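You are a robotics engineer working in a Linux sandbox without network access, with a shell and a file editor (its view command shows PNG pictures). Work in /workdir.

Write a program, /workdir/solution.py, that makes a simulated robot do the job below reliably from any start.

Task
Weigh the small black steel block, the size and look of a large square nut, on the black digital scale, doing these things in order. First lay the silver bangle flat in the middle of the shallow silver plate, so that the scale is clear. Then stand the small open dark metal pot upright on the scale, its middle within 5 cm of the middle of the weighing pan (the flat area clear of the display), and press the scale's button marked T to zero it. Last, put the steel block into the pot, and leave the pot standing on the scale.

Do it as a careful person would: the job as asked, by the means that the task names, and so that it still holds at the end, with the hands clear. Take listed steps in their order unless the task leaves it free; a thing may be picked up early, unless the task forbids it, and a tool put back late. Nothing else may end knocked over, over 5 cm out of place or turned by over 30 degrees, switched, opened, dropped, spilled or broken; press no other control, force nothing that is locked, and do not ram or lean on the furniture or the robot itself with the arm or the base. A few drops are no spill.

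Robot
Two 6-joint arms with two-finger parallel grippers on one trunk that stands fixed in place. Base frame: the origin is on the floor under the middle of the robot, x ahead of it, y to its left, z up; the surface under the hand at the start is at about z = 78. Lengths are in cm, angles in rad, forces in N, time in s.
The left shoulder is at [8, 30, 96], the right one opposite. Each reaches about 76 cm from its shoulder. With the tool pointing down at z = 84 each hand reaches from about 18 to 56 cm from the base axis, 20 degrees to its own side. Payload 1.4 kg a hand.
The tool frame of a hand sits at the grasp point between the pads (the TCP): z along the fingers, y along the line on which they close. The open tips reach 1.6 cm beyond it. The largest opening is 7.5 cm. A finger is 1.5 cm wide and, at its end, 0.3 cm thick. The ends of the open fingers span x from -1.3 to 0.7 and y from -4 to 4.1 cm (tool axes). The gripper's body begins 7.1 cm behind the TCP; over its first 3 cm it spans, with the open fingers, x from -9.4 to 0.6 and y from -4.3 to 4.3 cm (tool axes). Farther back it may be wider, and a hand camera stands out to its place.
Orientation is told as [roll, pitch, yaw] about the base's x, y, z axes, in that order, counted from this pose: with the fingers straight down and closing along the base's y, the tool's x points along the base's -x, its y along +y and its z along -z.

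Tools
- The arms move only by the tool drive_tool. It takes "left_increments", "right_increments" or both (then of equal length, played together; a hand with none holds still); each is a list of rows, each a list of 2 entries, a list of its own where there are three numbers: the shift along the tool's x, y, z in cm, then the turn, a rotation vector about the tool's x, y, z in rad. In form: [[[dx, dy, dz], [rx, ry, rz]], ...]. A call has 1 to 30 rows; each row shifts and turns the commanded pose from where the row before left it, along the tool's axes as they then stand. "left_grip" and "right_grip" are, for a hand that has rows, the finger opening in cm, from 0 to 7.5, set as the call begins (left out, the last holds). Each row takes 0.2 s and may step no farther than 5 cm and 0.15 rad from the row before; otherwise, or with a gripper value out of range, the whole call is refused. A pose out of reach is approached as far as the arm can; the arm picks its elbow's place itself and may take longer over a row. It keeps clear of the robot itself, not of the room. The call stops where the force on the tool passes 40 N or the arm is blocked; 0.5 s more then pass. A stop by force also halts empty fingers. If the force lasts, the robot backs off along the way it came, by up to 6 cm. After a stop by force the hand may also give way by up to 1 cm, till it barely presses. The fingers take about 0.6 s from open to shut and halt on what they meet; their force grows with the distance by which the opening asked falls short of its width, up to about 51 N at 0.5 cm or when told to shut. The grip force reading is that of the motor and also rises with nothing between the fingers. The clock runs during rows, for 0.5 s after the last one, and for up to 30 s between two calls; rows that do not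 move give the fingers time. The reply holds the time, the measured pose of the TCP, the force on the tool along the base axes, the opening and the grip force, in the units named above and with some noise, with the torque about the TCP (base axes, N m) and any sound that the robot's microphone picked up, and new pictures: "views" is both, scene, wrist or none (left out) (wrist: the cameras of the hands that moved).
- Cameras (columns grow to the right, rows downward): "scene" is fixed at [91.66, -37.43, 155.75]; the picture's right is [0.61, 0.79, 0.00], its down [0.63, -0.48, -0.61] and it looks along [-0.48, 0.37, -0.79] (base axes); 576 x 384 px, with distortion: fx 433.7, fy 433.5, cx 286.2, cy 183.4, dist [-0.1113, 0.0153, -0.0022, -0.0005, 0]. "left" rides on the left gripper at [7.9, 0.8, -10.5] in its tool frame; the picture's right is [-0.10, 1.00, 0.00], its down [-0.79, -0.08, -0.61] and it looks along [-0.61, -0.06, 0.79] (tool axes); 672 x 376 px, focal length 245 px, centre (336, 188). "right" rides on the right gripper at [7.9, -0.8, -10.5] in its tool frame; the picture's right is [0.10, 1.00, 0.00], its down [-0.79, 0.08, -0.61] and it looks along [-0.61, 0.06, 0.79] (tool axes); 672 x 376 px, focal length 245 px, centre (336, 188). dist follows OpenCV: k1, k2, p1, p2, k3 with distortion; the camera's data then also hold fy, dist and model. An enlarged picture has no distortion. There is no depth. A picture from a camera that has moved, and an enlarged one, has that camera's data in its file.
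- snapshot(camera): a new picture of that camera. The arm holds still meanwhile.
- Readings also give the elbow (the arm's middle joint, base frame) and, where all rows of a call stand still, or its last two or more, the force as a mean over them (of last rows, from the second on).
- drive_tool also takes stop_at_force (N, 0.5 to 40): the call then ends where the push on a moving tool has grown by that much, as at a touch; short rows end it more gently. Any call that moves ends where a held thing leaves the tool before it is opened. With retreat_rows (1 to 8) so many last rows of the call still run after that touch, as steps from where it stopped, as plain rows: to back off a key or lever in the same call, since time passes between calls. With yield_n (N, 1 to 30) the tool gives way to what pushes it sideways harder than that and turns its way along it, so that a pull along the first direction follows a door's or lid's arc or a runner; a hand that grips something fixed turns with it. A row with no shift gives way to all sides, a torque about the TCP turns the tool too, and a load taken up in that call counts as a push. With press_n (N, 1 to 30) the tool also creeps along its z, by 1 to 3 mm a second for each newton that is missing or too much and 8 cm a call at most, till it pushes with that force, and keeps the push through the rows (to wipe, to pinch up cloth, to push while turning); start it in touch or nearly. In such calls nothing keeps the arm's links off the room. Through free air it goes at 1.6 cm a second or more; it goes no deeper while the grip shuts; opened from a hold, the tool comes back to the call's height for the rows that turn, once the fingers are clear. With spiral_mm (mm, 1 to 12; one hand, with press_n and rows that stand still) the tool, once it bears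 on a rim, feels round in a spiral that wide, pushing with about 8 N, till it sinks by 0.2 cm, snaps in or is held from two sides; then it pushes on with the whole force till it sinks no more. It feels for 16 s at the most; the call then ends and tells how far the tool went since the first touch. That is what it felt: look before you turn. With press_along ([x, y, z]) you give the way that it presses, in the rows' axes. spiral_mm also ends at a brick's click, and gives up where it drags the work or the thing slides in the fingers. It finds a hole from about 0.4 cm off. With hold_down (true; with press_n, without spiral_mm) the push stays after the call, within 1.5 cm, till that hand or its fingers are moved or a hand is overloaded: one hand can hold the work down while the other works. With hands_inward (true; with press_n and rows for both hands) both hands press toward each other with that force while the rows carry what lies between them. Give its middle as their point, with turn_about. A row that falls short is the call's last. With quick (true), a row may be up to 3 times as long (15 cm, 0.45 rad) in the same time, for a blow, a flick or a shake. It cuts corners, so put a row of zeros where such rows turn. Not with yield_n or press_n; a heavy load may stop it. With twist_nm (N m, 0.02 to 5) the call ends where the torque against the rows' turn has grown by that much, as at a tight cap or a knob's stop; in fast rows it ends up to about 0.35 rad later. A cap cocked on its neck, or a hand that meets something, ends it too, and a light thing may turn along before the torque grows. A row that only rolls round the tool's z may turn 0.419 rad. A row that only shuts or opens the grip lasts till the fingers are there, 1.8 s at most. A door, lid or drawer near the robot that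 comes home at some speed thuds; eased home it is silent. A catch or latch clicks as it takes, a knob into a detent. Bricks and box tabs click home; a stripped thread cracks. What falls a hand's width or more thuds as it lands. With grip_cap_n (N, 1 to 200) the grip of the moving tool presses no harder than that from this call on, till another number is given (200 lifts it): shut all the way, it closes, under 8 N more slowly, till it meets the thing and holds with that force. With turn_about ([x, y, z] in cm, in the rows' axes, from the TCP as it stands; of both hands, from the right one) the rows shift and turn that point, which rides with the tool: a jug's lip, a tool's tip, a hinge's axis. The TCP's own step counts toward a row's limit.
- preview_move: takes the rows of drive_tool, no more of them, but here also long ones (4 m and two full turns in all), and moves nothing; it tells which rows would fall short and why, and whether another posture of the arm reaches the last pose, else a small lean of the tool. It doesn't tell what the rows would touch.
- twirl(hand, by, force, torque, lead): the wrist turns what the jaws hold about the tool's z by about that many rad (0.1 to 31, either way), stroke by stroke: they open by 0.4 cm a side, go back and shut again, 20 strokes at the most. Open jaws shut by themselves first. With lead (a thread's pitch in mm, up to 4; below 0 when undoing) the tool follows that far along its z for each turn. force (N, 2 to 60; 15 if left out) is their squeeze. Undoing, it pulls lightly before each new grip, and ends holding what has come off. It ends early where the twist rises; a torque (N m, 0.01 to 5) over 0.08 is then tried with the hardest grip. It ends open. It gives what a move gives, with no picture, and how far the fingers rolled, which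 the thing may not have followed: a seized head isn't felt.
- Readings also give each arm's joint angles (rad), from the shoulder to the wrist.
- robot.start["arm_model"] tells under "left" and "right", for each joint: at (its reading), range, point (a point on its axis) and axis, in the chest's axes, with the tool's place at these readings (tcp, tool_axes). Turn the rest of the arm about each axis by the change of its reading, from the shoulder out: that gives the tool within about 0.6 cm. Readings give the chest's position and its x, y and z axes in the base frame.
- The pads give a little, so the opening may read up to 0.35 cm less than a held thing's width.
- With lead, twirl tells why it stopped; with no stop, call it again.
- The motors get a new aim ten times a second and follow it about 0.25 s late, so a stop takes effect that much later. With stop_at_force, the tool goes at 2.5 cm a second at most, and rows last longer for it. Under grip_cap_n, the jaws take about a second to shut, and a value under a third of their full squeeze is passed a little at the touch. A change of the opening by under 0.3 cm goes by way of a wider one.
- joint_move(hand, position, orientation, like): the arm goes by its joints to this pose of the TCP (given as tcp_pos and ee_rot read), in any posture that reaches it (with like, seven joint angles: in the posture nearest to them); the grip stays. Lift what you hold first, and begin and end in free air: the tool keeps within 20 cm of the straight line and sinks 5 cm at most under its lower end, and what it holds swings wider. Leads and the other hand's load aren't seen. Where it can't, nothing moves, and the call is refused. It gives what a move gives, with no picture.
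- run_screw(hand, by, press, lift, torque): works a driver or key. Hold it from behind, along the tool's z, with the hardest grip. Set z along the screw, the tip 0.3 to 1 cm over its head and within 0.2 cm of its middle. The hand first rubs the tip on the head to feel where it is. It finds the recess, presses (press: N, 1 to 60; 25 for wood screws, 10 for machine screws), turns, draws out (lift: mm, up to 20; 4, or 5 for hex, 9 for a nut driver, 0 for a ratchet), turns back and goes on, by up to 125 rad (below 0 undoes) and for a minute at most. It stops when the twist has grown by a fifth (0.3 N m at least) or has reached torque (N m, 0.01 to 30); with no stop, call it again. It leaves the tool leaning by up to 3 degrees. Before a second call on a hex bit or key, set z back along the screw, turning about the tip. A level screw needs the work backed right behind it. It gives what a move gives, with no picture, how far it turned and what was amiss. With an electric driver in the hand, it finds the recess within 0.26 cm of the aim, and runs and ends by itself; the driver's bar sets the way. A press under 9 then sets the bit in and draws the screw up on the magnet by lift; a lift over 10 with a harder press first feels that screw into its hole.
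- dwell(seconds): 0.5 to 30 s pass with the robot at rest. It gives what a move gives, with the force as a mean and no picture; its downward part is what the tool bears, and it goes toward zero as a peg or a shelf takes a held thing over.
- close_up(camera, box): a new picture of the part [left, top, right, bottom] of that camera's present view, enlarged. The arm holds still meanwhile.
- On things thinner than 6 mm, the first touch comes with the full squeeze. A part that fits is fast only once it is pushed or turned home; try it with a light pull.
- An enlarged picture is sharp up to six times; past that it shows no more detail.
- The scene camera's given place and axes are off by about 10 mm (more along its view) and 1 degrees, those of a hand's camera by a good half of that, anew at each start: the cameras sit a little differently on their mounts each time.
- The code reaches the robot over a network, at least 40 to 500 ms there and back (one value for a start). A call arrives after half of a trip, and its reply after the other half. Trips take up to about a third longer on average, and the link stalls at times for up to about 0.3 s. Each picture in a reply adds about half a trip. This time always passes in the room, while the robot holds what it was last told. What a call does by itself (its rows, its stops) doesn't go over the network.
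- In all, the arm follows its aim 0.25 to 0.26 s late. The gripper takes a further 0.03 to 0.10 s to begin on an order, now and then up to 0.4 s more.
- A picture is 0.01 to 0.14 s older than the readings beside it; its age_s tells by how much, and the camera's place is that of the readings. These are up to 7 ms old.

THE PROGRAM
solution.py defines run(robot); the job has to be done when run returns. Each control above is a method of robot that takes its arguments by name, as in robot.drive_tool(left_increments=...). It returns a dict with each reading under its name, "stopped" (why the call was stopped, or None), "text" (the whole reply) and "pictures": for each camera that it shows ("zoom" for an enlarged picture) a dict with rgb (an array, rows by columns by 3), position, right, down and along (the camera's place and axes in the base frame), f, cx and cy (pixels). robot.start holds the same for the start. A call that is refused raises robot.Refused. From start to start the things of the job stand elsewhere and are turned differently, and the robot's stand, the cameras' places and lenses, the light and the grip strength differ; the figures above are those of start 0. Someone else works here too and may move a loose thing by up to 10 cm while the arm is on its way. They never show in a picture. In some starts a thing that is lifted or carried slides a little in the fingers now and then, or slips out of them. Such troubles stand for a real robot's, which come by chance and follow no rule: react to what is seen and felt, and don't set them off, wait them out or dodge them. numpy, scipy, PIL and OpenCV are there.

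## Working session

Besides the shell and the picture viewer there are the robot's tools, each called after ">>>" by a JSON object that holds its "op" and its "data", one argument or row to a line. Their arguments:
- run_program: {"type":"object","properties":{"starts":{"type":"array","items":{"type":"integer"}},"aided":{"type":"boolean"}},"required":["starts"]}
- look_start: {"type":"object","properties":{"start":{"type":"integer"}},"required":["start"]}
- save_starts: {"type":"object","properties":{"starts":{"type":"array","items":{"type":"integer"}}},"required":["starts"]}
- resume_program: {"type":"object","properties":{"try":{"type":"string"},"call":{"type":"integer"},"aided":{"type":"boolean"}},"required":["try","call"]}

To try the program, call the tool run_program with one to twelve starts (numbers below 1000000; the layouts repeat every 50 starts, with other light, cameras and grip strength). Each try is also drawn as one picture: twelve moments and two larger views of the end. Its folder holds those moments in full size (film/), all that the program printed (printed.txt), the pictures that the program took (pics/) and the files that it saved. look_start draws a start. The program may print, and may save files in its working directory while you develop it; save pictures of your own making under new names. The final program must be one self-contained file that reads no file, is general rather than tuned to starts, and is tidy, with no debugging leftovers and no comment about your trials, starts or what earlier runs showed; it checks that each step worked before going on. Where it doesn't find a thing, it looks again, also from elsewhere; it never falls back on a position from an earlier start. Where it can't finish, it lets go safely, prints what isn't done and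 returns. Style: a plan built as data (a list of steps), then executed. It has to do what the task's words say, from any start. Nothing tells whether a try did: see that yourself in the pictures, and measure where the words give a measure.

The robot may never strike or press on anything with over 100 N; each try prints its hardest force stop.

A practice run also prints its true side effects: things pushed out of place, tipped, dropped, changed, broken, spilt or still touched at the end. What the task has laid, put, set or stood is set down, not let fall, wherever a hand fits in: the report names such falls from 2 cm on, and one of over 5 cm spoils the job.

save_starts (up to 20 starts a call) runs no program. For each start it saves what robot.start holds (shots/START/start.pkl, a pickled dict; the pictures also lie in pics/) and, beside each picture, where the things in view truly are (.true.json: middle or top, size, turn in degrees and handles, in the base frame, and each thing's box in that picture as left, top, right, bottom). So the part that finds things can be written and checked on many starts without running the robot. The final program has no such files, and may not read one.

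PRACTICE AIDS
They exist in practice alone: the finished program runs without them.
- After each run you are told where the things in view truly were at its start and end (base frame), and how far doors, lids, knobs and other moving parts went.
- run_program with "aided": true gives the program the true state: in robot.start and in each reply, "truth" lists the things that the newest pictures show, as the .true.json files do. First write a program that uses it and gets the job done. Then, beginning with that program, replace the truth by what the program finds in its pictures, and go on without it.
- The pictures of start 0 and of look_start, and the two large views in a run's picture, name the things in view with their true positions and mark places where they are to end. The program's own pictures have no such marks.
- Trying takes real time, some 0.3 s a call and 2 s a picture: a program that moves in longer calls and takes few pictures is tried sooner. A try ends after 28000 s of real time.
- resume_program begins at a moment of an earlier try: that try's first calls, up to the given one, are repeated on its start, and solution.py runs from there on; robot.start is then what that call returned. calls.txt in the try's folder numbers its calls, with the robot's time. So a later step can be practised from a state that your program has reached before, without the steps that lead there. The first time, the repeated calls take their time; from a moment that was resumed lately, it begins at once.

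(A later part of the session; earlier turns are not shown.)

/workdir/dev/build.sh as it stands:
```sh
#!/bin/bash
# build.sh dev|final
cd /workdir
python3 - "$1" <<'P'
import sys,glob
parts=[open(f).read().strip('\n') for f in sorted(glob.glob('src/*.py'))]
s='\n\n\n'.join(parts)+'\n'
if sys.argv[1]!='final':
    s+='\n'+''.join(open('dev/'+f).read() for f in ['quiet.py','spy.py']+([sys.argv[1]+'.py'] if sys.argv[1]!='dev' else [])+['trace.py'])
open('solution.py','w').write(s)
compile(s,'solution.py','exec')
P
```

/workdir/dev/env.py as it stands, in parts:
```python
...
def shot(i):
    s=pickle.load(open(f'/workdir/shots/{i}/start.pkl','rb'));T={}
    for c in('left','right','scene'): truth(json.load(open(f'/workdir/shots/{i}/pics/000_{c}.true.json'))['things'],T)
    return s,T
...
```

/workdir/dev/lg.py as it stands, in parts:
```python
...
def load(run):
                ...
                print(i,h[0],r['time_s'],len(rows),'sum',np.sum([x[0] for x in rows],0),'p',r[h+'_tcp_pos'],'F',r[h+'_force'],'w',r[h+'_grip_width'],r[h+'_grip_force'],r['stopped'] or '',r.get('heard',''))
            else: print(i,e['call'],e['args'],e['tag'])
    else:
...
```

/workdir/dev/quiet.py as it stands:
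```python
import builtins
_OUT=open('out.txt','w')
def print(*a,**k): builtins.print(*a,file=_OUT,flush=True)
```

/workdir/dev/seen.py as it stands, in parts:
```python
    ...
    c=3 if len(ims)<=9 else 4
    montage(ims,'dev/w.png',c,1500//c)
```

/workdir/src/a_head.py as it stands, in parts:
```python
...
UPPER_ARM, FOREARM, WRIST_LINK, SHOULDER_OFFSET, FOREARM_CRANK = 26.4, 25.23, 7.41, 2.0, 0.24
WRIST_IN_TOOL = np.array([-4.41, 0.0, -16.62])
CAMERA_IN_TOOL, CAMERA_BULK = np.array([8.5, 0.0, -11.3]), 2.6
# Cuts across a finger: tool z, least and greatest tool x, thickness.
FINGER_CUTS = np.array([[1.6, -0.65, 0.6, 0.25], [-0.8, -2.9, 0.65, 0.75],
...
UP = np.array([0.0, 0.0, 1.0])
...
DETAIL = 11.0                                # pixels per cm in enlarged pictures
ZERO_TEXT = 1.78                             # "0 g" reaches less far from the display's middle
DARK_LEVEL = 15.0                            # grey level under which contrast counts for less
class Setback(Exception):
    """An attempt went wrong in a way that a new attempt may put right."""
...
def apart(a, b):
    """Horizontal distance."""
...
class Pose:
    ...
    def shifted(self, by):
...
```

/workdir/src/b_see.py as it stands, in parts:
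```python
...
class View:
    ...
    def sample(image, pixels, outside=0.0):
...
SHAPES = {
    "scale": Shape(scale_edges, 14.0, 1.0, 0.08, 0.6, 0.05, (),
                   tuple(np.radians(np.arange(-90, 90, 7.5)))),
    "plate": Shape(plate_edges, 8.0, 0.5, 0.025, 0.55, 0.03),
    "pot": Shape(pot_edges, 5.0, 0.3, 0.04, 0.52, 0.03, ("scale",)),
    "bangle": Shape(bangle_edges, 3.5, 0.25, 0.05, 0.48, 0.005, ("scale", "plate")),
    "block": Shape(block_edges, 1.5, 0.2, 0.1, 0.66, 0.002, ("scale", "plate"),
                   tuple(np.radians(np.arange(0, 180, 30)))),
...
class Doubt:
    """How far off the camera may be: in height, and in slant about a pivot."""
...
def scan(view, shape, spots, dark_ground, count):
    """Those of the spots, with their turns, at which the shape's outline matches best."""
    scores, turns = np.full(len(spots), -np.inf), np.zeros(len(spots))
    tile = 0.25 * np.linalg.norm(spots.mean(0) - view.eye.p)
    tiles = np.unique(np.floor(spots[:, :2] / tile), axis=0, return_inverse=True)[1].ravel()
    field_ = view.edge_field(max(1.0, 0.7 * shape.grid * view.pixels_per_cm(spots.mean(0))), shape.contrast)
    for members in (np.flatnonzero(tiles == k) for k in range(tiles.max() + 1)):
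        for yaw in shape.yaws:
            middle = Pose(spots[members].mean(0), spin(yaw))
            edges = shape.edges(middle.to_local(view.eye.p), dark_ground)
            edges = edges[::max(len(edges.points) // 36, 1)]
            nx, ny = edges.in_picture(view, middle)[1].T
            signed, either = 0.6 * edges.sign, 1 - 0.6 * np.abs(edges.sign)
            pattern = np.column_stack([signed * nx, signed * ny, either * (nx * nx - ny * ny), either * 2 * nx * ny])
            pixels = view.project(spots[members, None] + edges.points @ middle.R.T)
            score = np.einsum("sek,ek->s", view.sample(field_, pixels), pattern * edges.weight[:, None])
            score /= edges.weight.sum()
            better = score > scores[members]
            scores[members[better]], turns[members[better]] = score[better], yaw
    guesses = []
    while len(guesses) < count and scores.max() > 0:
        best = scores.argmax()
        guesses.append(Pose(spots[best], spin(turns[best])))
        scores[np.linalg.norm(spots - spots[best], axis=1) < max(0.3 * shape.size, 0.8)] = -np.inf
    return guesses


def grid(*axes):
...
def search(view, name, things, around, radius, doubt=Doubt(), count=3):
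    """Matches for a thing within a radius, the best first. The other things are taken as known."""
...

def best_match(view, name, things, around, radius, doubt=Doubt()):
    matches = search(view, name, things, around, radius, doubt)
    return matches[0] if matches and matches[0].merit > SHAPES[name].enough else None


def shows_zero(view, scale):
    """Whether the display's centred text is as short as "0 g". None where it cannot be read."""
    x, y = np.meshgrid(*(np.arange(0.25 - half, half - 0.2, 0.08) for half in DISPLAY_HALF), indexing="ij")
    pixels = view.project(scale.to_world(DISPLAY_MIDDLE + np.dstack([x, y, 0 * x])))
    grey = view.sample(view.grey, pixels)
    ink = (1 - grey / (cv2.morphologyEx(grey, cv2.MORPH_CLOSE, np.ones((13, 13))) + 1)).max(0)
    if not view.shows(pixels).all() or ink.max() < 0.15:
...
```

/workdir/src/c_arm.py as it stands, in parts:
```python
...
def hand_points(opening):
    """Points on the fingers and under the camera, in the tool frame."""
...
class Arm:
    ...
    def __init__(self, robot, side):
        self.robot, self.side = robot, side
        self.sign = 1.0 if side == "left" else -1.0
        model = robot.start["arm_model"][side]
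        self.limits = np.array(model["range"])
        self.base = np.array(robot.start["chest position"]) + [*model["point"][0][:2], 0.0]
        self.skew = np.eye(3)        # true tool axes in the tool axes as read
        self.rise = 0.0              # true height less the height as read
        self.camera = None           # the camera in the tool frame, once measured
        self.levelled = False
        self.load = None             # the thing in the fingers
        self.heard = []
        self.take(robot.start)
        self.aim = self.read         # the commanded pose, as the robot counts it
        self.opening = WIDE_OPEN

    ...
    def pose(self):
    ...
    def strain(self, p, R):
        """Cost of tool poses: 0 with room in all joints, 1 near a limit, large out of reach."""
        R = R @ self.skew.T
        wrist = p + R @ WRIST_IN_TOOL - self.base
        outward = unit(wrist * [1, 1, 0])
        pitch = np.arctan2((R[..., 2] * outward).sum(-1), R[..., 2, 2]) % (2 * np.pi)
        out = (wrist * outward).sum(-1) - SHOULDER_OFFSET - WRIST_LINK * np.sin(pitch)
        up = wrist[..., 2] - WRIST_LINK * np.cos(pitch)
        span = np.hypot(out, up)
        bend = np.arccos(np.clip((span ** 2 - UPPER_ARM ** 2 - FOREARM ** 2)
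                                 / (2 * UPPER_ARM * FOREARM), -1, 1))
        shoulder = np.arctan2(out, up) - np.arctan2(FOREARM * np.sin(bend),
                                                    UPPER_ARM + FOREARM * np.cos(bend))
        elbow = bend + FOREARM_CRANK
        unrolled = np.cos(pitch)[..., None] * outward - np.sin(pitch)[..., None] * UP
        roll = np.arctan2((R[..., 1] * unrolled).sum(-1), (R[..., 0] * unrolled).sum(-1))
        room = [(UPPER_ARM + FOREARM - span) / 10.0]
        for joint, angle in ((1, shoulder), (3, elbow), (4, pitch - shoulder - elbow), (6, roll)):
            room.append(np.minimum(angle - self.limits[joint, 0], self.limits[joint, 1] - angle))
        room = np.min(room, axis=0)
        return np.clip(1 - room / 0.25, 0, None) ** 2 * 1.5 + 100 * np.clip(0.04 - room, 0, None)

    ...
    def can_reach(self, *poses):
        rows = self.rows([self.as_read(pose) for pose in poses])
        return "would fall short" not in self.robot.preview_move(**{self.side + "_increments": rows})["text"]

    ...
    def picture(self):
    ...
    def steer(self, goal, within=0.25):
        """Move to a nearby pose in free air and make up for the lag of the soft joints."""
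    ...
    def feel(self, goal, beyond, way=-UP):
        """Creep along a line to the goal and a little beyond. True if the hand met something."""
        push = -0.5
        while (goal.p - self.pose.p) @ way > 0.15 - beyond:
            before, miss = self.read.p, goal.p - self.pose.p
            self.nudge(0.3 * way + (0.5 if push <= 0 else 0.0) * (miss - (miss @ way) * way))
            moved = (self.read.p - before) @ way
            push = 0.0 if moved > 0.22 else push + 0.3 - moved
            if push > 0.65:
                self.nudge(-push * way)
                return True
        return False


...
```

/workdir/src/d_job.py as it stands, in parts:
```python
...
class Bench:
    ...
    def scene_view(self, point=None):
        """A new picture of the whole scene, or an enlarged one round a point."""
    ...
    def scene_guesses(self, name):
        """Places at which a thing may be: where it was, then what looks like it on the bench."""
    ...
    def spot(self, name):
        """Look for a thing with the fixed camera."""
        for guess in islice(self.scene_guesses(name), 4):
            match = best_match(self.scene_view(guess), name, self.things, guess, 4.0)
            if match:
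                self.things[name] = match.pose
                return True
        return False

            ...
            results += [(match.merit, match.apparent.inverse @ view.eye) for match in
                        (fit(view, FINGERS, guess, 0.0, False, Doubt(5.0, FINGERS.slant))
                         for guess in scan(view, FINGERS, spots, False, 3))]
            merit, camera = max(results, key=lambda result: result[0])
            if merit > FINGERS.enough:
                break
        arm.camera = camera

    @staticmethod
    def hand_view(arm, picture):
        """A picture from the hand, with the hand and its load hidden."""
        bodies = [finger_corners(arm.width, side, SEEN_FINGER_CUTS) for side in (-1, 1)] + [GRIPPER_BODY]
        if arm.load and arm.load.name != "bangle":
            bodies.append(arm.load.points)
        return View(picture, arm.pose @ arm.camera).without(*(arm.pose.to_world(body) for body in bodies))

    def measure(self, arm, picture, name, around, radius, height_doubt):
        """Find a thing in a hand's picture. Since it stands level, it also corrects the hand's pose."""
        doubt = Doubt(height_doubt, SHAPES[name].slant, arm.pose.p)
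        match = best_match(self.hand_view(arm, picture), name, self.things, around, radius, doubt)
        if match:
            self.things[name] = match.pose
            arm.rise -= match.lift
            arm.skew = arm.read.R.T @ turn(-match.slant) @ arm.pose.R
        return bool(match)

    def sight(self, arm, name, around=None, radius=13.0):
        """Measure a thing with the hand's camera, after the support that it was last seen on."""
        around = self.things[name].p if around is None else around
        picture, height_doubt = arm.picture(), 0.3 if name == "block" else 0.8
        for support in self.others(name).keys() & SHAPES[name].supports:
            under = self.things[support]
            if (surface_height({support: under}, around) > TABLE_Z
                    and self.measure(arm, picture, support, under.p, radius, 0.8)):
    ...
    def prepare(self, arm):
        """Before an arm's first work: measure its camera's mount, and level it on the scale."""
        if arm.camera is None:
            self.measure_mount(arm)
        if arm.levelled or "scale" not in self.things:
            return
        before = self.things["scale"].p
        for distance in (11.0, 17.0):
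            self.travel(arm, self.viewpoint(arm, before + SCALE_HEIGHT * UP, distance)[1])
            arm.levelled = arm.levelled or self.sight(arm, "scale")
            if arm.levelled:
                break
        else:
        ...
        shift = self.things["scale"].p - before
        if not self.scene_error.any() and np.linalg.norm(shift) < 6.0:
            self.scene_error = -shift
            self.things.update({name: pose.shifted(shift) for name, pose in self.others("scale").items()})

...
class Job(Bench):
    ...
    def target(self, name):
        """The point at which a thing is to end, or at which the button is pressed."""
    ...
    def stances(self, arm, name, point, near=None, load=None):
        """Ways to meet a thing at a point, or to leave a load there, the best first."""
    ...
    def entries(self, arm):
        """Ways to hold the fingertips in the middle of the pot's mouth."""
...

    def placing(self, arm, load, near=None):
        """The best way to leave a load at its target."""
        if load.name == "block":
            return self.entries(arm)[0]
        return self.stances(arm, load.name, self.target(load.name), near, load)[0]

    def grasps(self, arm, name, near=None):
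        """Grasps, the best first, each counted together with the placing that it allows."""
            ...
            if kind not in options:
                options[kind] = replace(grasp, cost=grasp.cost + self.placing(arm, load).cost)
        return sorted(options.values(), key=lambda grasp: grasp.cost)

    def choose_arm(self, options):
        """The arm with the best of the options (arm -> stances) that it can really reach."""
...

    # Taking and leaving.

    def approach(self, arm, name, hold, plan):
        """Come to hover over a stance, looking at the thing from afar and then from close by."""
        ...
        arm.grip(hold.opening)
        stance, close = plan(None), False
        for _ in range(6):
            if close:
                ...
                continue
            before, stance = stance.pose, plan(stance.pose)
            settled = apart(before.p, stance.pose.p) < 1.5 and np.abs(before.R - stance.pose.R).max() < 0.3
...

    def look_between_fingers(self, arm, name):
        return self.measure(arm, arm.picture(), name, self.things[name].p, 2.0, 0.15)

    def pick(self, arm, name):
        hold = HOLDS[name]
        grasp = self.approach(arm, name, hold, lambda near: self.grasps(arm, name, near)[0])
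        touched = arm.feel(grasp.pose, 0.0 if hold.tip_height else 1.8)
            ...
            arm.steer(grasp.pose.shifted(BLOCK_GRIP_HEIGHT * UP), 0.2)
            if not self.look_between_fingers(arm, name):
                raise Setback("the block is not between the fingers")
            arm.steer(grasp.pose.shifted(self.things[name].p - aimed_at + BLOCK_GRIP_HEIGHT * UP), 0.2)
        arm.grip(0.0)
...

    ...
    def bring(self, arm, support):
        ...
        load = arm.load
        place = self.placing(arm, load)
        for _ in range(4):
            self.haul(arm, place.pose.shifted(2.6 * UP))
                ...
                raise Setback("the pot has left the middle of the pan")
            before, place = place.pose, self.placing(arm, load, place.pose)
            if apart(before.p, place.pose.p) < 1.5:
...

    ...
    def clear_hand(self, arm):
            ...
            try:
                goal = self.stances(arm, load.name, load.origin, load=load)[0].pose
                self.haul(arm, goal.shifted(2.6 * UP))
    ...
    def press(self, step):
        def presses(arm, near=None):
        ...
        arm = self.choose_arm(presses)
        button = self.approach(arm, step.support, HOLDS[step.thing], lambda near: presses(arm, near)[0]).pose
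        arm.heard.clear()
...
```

>>> {"op": "run_program", "data": {
  "starts": [5],
  "aided": true
}}

```text
start 5: the program ran to its end; ended at 146 s after 700 calls; force stops 0; side effects: none; picture: runs/009_start5/film.png
truly, at the start (base frame, cm): silver bangle middle [31.5, 0.0, 80.1], turned -90.0 degrees; silver plate top [42.0, 32.6, 78.5], turned -13.0 degrees; punch pot middle [42.5, -18.1, 80.7], turned 141.0 degrees; scale pan top [31.5, 0.0, 79.8], turned -90.0 degrees; scale tare button middle [21.1, -5.5, 79.9], slid to -0.0 (shut 0.0, open 0.2); steel die block middle [20.8, 17.6, 78.8], turned -97.0 degrees; scale middle [29.7, 0.0, 78.9], turned -90.0 degrees; silver offering plate middle [42.0, 32.6, 78.8], turned -13.0 degrees; middle left upper drawer middle [37.7, -12.5, 63.7], slid to 0.0 (shut 0.0, open 34.0)
truly, at the end (base frame, cm): silver bangle middle [31.5, 0.0, 80.1], turned -90.0 degrees; silver plate top [42.0, 32.6, 78.5], turned -13.0 degrees; punch pot middle [42.5, -18.1, 80.7], turned 141.0 degrees; scale pan top [31.5, 0.0, 79.8], turned -90.0 degrees; scale tare button middle [21.1, -5.5, 79.9], slid to -0.0 (shut 0.0, open 0.2); steel die block middle [20.8, 17.6, 78.8], turned -97.0 degrees; scale middle [29.7, 0.0, 78.9], turned -90.0 degrees; silver offering plate middle [42.0, 32.6, 78.8], turned -13.0 degrees; middle left upper drawer middle [37.7, -12.5, 63.7], slid to 0.0 (shut 0.0, open 34.0)
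truly, parts that move: scale tare button slides from 0 (shut) to 2 (open) mm: -0 at the start, -0 to -0 on the way, -0 at the end; middle left upper drawer slides from 0 (shut) to 340 (open) mm: 0 at the start, 0 to 0 on the way, 0 at the end
```

```bash
cd /workdir && cat > dev/t.py <<'P'
from env import *
import re
O=pickle.load(open('runs/009_start5/prev.pkl','rb'))
print(Counter(re.sub(r'[-\d.]+','#',o[4])[:100] for o in O).most_common(6))
bad=np.array(['fall short' in o[4] for o in O]);P=np.array([o[0] for o in O]);R=np.array([o[1] for o in O])
sw=np.array([o[2] for o in O]);tl=np.array([o[3] for o in O])
W,H=1500,700;im=np.full((H,W,3),255,np.uint8)
body=np.column_stack(grid([-9.4,1.5],[-4.3,4.3],[-7.1,-10.]))
pts=np.vstack([hand_points(7.5),body,[WRIST_IN_TOOL]])
for k in range(len(O)):
    Q=P[k]+pts@R[k].T;Q=Q[Q[:,2]>80];m=Q[Q[:,0].argmin()]
    w=P[k]+R[k]@WRIST_IN_TOOL
    c=(0,0,255) if bad[k] else (0,160,0)
    for off,(a,b) in enumerate([(m[0]*14,350-m[1]*10),(m[0]*14,690-(m[2]-78)*17),(w[0]*10,350-w[1]*10)]):
        if 0<a<500: cv2.circle(im,(int(off*500+a),int(b)),3,c,-1)
for x in range(0,35,5):
    for off in(0,1): cv2.line(im,(off*500+x*14,0),(off*500+x*14,H),(200,200,200));cv2.putText(im,str(x),(off*500+x*14,12),0,.4,0)
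    cv2.line(im,(1000+x*10,0),(1000+x*10,H),(200,200,200));cv2.putText(im,str(x),(1000+x*10,12),0,.4,0)
for y in range(-30,31,10): cv2.putText(im,str(y),(0,350-y*10),0,.4,0);cv2.putText(im,str(y),(1000,350-y*10),0,.4,0)
for z in range(80,118,5): cv2.putText(im,str(z),(500,690-(z-78)*17),0,.4,0)
cv2.imwrite('dev/w.png',im);print(bad.mean())
P
python3 dev/t.py
```

```text
[('every row is in reach', 340), ('left hand would fall short: row # (row #: the arm would meet the other arm; short by # cm and # rad;', 238), ("left hand would fall short: row # (row #: the arm would meet the robot's body; short by # cm and # r", 122)]
0.5142857142857142
```

View /workdir/dev/w.png

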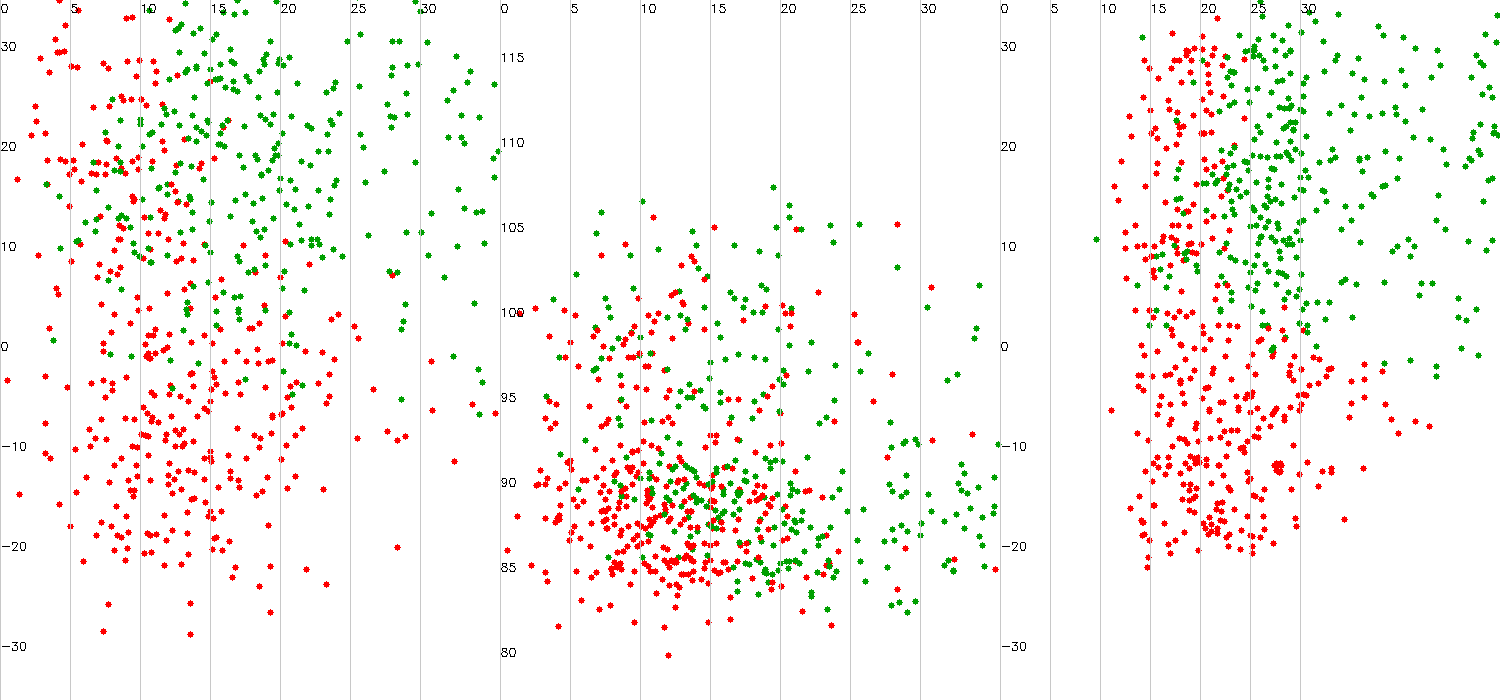

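```bash
cd /workdir && cat > dev/t.py <<'P'
from env import *
import re
from scipy.optimize import differential_evolution
O=[o for o in pickle.load(open('runs/009_start5/prev.pkl','rb')) if 'other arm' not in o[4]]
bad=np.array(['fall short' in o[4] for o in O]);P=np.array([o[0] for o in O]);R=np.array([o[1] for o in O])
def room(x):
    X0,Z0,cr,gy,gz,gx,gx1=x
    pts=np.vstack([np.column_stack(grid([-gx,gx1],[-gy,gy],[-gz])),[[0,4,1.6],[0,-4,1.6]],[CAMERA_IN_TOOL]])
    Q=P[:,None]+pts@np.swapaxes(R,1,2)
    d=np.stack([Q[...,0]-X0,Q[...,2]-Z0],-1);d=np.linalg.norm(np.maximum(d,0),axis=-1)+np.minimum(d.max(-1),0)
    d[:,-1]-=cr
    return d.min(1)
f=lambda x:np.mean(np.log1p(np.exp(np.where(bad,1,-1)*room(x)*1.5)))
r=differential_evolution(f,[(8,18),(82,96),(0,6),(3,10),(3,12),(5,12),(0,4)],seed=1,maxiter=60)
print(r.x,r.fun);d=room(r.x);print(np.sort(d[bad])[::-1][:15],np.sort(d[~bad])[:15])
for k in np.argsort(-d*bad)[:6]: print(P[k],O[k][2:4],'%.1f'%d[k],O[k][4][70:120])
P
python3 dev/t.py
```

```text
[11.69 96.    0.   10.    9.39 11.48  3.31] 0.21945937035749274
[4.77 3.78 3.59 3.43 3.03 2.99 2.96 2.4  2.06 2.03 1.57 0.91 0.65 0.54 0.3 ] [-3.75 -3.04 -2.31 -1.58 -1.36 -0.96 -0.67 -0.6  -0.58 -0.57 -0.56 -0.28 -0.11 -0.11  0.01]
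[28.24 24.89 80.  ] (0.6478612652336395, 0.5053117195356372) 4.8 's body; short by 0.9 cm and 0.017 rad; no clear p
[15.89 27.17 92.39] (0.48436829443621915, 0.26270612958055445) 3.8 's body; short by 0.9 cm and 0.017 rad; no clear p
[22.23 29.26 90.64] (0.36088346926513687, 0.2412774905502599) 3.6 's body; short by 0.3 cm and 0.0 rad; no clear pos
[25.63 30.73 96.03] (0.07842295355997454, 0.6836415076183401) 3.4 's body; short by 1.1 cm and 0.052 rad; no clear p
[16.67 27.19 92.75] (-0.4056293949228186, 0.4262662335078081) 3.0 's body; short by 4.8 cm and 0.192 rad; no clear p
[28.13 15.08 80.  ] (0.5461855982732357, 0.6135674808355426) 3.0 's body; short by 2.0 cm and 0.052 rad; no clear p
```

```bash
cd /workdir && python3 - <<'P'
s=open('dev/t.py').read()
s=s.replace("X0,Z0,cr,gy,gz,gx,gx1=x","X0,Z0,cr,gy,gz,gx,gx1,cx,cz,sr=x").replace("[CAMERA_IN_TOOL]","[[cx,0,-cz]]")
s=s.replace("    d[:,-1]-=cr","    d=np.minimum(d,apart(Q,[6,30])-sr)\n    d[:,-1]-=cr").replace("(5,12),(0,4)]","(5,12),(0,6),(6,16),(6,16),(0,9)]").replace("maxiter=60","maxiter=120").replace("(3,10),(3,12)","(3,12),(3,14)")
open('dev/t.py','w').write(s)
P
python3 dev/t.py
```

```text
[17.63 86.51  0.14  4.93  3.    5.71  0.    8.81 12.19  7.25] 0.061202614241063845
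[ 0.45  0.18  0.16  0.14  0.   -0.05 -0.24 -0.25 -0.37 -0.4  -0.4  -0.44 -0.44 -0.54 -0.56] [-0.9  -0.46 -0.39 -0.04  0.24  0.32  0.35  0.37  0.4   0.54  0.63  0.71  0.72  0.74  0.8 ]
[22.51 17.33 80.  ] (-0.027491992442736903, 0.4156631152875622) 0.4 's body; short by 0.6 cm and 0.017 rad; no clear p
[20.12 13.02 80.  ] (0.5315038360504226, 0.22910930776997437) 0.2 's body; short by 0.5 cm and 0.0 rad; no clear pos
[25.62 18.24 80.  ] (1.2054113303387604, 0.4750498559872628) 0.2 's body; short by 0.6 cm and 0.017 rad; no clear p
[21.44  7.65 80.  ] (0.22810361497076287, 0.15926499451422543) 0.1 's body; short by 0.7 cm and 0.017 rad; no clear p
[22.38 23.79 79.57] (-0.9028924419228004, 0.05661728027523413) 0.0 's body; short by 0.9 cm and 0.052 rad; no clear p
[45.61 -4.07 92.63] (0.07099028604034775, 0.40197432887938783) 22.3 
```

```bash
cd /workdir && python3 - <<'P'
import pickle
print({tuple(pickle.load(open(f'shots/{i}/start.pkl','rb'))['chest position']) for i in range(20)})
s=open('src/a_head.py').read()
s=s.replace('''# Cuts across a finger''','''# The hand's outermost points (tool frame), and the trunk's shelf and shoulder that they must clear.
HAND_CORNERS = np.array([[8.8, 0.0, -12.2], [0.0, 4.9, -3.0], [0.0, -4.9, -3.0], [-5.7, 4.9, -3.0],
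                         [-5.7, -4.9, -3.0], [0.0, 4.0, 1.6], [0.0, -4.0, 1.6]])
SHELF_EDGE, SHOULDER_RADIUS = np.array([11.6, -9.5]), 7.3      # ahead of and above the arm's base
# Cuts across a finger''')
open('src/a_head.py','w').write(s)

s=open('src/c_arm.py').read()
s=s.replace('''        room = [(UPPER_ARM + FOREARM - span) / 10.0]
''','''        corners = (p - self.base)[..., None, :] + HAND_CORNERS @ np.swapaxes(R, -1, -2)
        clearance = np.minimum((corners[..., ::2] - SHELF_EDGE).max(-1), apart(corners, [0, 0]) - SHOULDER_RADIUS)
        room = [(UPPER_ARM + FOREARM - span) / 10.0, clearance.min(-1) / 10.0]
''')
s=s.replace('"""Cost of tool poses: 0 with room in all joints, 1 near a limit, large out of reach."""','"""Cost of tool poses: 0 with room all round, 1 near a limit or the trunk, large out of reach."""')
s=s.replace('''        push = -0.5
''','''        softness = max(apart(goal.p, self.base) / 40.0, 0.95) ** 1.6
        push = -0.6 * softness
''').replace("push = 0.0 if moved > 0.22 else push + 0.3 - moved\n            if push > 0.65:","push = min(push + 0.15, 0.0) if moved > 0.22 else push + 0.3 - moved\n            if push > 0.65 * softness:")
open('src/c_arm.py','w').write(s)

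s=open('src/b_see.py').read()
s=s.replace('''            score = np.einsum("sek,ek->s", view.sample(field_, pixels), pattern * edges.weight[:, None])
            score /= edges.weight.sum()
''','''            votes = np.einsum("sek,ek->se", view.sample(field_, pixels), pattern)
            sides = np.eye(4)[np.round(np.arctan2(ny, nx) / (np.pi / 2)).astype(int)]
            score = np.sqrt(np.maximum(votes * edges.weight / edges.weight.sum() @ sides, 0.0)).sum(1)
''')
s=s.replace('''0.2, 0.1, 0.66, 0.002, ("scale", "plate"),''','''0.2, 0.1, 0.66, 0.002, ("plate",),''')
s=s.replace('''def best_match(view, name, things, around, radius, doubt=Doubt()):
    matches = search(view, name, things, around, radius, doubt)
    return matches[0] if matches and matches[0].merit > SHAPES[name].enough else None
''','''def best_match(view, name, things, around, radius, doubt=Doubt()):
    """The best match close by. Unless it is a clear one, a clearly better one farther off wins."""
    best, to_beat = None, SHAPES[name].enough
    for reach in sorted({min(NEARBY, radius), radius}):
        matches = search(view, name, things, around, reach, doubt)
        if matches and matches[0].merit > to_beat:
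            best, to_beat = matches[0], matches[0].merit + 0.12
        if to_beat > 0.92:
            break
    return best
''')
open('src/b_see.py','w').write(s)
s=open('src/a_head.py').read()
s=s.replace('ZERO_TEXT =','NEARBY = 4.0                                 # how far from its last place a thing is first sought\nZERO_TEXT =')
open('src/a_head.py','w').write(s)

s=open('src/d_job.py').read()
s=s.replace('''        """Look for a thing with the fixed camera."""
        for guess in islice(self.scene_guesses(name), 4):
            match = best_match(self.scene_view(guess), name, self.things, guess, 4.0)
            if match:
                self.things[name] = match.pose
''','''        """Look for a thing with the fixed camera. The scale's size also corrects the camera's height."""
        doubt = Doubt(1.5) if name == "scale" else Doubt()
        for guess in islice(self.scene_guesses(name), 4):
            match = best_match(self.scene_view(guess), name, self.things, guess, NEARBY, doubt)
            if match:
                self.things[name] = match.pose
                self.scene_error[2] += match.lift
''')
s=s.replace('''        if not self.scene_error.any() and np.linalg.norm(shift) < 6.0:
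            self.scene_error = -shift
''','''        if not self.scene_error[:2].any() and np.linalg.norm(shift) < 6.0:
            self.scene_error -= shift
''')
s=s.replace('''    def placing(self, arm, load, near=None):
        """The best way to leave a load at its target."""
        if load.name == "block":
            return self.entries(arm)[0]
        return self.stances(arm, load.name, self.target(load.name), near, load)[0]
''','''    def placings(self, arm, load, near=None):
        """Ways to leave a load at its target, the best first."""
        if load.name == "block":
            return self.entries(arm)
        return self.stances(arm, load.name, self.target(load.name), near, load)
''').replace("self.placing(arm, load).cost","self.placings(arm, load)[0].cost")
a=s.index("    def choose_arm(");b=s.index("    # Taking and leaving.")
s=s[:a]+'''    @staticmethod
    def reachable(arm, stances):
        """The first of the stances at which the robot itself says that the arm can come down."""
        for stance in stances[:3] + stances[3:30:4]:
            if arm.can_reach(stance.pose.shifted(6.0 * UP), stance.pose):
                return stance
        raise Setback(f"the {arm.side} arm cannot get there")

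    def choose_arm(self, options):
        """The arm with the best of the options (arm -> stances), or else the other one."""
        first, second = sorted(self.arms, key=lambda arm: options(arm)[0].cost)
        try:
            self.reachable(first, options(first))
        except Setback:
            return second
        return first

'''+s[b:]
s=s.replace('''    def approach(self, arm, name, hold, plan):''','''    def approach(self, arm, name, hold, options):''')
s=s.replace("stance, close = plan(None), False\n        for","stance, close = self.reachable(arm, options(arm)), False\n        for")
s=s.replace("stance, close = plan(None), False\n                continue","stance, close = self.reachable(arm, options(arm)), False\n                continue")
s=s.replace("before, stance = stance.pose, plan(stance.pose)","before, stance = stance.pose, self.reachable(arm, options(arm, stance.pose))")
s=s.replace("lambda near: self.grasps(arm, name, near)[0])","lambda arm, near=None: self.grasps(arm, name, near))")
s=s.replace("lambda near: presses(arm, near)[0]).pose","presses).pose")
s=s.replace("place = self.placing(arm, load)\n","place = self.reachable(arm, self.placings(arm, load))\n")
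s=s.replace("self.placing(arm, load, place.pose)","self.reachable(arm, self.placings(arm, load, place.pose))")
s=s.replace("goal = self.stances(arm, load.name, load.origin, load=load)[0].pose","goal = self.reachable(arm, self.stances(arm, load.name, load.origin, load=load)).pose")
s=s.replace('''            if not self.look_between_fingers(arm, name):
                raise Setback("the block is not between the fingers")
            arm.steer(''','''            self.look_between_fingers(arm, name)
            arm.steer(''')
s=s.replace("        return self.measure(arm, arm.picture(), name, self.things[name].p, 2.0, 0.15)","        self.measure(arm, arm.picture(), name, self.things[name].p, 2.0, 0.15)")
open('src/d_job.py','w').write(s)
s=open('dev/lg.py').read()
s=s.replace("            if hs:","            if hs and e['call']=='drive_tool':").replace("else: print(i,e['call'],e['args'],e['tag'])","else: print(i,e['call'],str(e['args'])[:60],r['text'][:150] if e['call']=='preview_move' else '')")
open('dev/lg.py','w').write(s)
P
(python3 dev/t_all.py pot,block > /tmp/a.txt) & (python3 dev/t_scene.py plate,pot,bangle,block > /tmp/b.txt) ; wait; grep -v worst /tmp/a.txt; cat /tmp/b.txt | awk 'NR%4!=0'; python3 dev/seen.py 8_5:160,164,166 8_1:287 8_9:203 re
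```

```text
{(0.01, -0.01, 96.02), (-0.0, 0.01, 96.0), (-0.01, -0.02, 95.99), (0.0, 0.01, 95.98), (0.0, 0.02, 96.0), (0.01, -0.01, 96.0), (-0.0, -0.0, 96.01), (0.01, 0.02, 96.01), (-0.01, -0.01, 96.01), (0.01, 0.02, 96.0), (-0.01, -0.01, 95.98), (-0.01, -0.0, 95.99), (0.0, 0.0, 95.99), (0.0, -0.01, 96.01), (0.01, 0.01, 96.01), (-0.01, 0.01, 96.0), (-0.02, -0.0, 96.01)}
('block', False, 0) 11 true [0.51 0.71 0.72 0.74 0.82 0.82 0.9  0.92 0.95 0.95 0.95] med 0.82 false [0 0 0 0 0 0]
('block', True, 0) 20 true [0.68 0.79 0.88 0.88 0.89 0.89 0.89 0.89 0.9  0.91 0.91 0.93] med 0.91 false [0.77 0.64 0.59 0.58 0.51 0.45]
('pot', False, 0) 4 true [0.74 0.76 0.8  0.8 ] med 0.78 false [0.42 0.41 0.25 0.25]
('pot', False, 2) 18 true [0.   0.68 0.7  0.72 0.77 0.78 0.8  0.82 0.82 0.82 0.84 0.9 ] med 0.82 false [0.76 0.41 0.39 0.38 0.36 0.36]
('pot', True, 0) 14 true [0.79 0.79 0.81 0.82 0.82 0.84 0.87 0.87 0.88 0.88 0.9  0.91] med 0.87 false [0.49 0.4  0.35 0.29 0.29 0.26]
('pot', True, 2) 26 true [0.57 0.6  0.64 0.65 0.69 0.71 0.71 0.72 0.73 0.74 0.74 0.75] med 0.75 false [0.59 0.44 0.44 0.43 0.39 0.37]
scale
[[0.96 0.87 0.92 0.94 0.9  0.89 0.95 0.95 0.93 0.65 0.83 0.9  0.92 0.82 0.96 0.96 0.88 0.97 0.9  0.94]
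 [0.58 0.5  0.38 0.43 0.31 0.57 0.37 0.48 0.4  0.37 0.48 0.3  0.39 0.47 0.47 0.42 0.41 0.43 0.43 0.42]
plate
[[0.98 0.83 0.86 0.95 0.94 0.95 0.99 0.96 0.89 0.92 0.7  0.82 0.85 0.97 0.99 0.99 0.85 0.94 0.97 0.98]
 [0.49 0.66 0.58 0.46 0.53 0.51 0.57 0.35 0.35 0.48 0.57 0.51 0.45 0.43 0.47 0.51 0.54 0.35 0.55 0.45]
pot
[[0.78 0.89 0.78 0.86 0.79 0.73 0.9  0.84 0.97 0.74 0.74 0.83 0.81 0.98 0.85 0.81 0.91 0.86 0.96 0.96]
 [0.52 0.56 0.55 0.53 0.53 0.63 0.5  0.54 0.52 0.48 0.55 0.5  0.54 0.57 0.62 0.48 0.5  0.55 0.48 0.47]
bangle
[[0.99 0.94 0.98 0.98 0.97 0.99 0.99 0.97 0.99 0.96 0.97 0.97 0.95 0.99 0.99 0.99 0.95 0.99 0.96 0.98]
 [0.38 0.41 0.45 0.36 0.36 0.51 0.41 0.37 0.41 0.31 0.39 0.38 0.43 0.44 0.43 0.38 0.37 0.38 0.52 0.37]
block
[[0.98 0.98 0.98 0.97 0.97 0.97 0.97 0.95 0.98 0.77 0.97 0.86 0.97 0.98 0.96 0.97 0.95 0.98 0.98 0.97]
 [0.55 0.8  0.51 0.87 0.66 0.64 0.54 0.67 0.58 0.52 0.82 0.6  0.62 0.59 0.62 0.5  0.59 0.59 0.69 0.66]
8_5 160 block 0.85 [ 0.08 -0.69  0.  ] -0.07
8_5 164 block 0.92 [ 0.38 -0.53  0.  ] -0.01
8_5 166 block 0.73 [-3.89 -7.57  0.  ] -0.10
8_1 287 block 0.34 [-1.25  0.55  0.  ] 0.03
8_9 203 block 0.51 [ -5.2  -11.35   0.  ] 0.03
```

```bash
cd /workdir && dev/build.sh dev && cat > dev/sum.sh <<'P'
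#!/bin/bash
# sum.sh RUN [pattern]
for d in $(ls -d /workdir/runs/$(printf %03d $1)_* | sort -V); do echo "== $(basename $d) $(tail -1 $d/out.txt) steps $(grep -c ^Step $d/out.txt) miss $(grep -c MISS $d/out.txt) $(grep -E '^Done|^Not' $d/out.txt | cut -c1-60)"; grep -E "Setback|stop|reach|Error|thud${2:+|$2}" $d/out.txt | cut -c1-130 | head -${3:-8}; done
P
chmod +x dev/sum.sh
```

```text
(no output)
```

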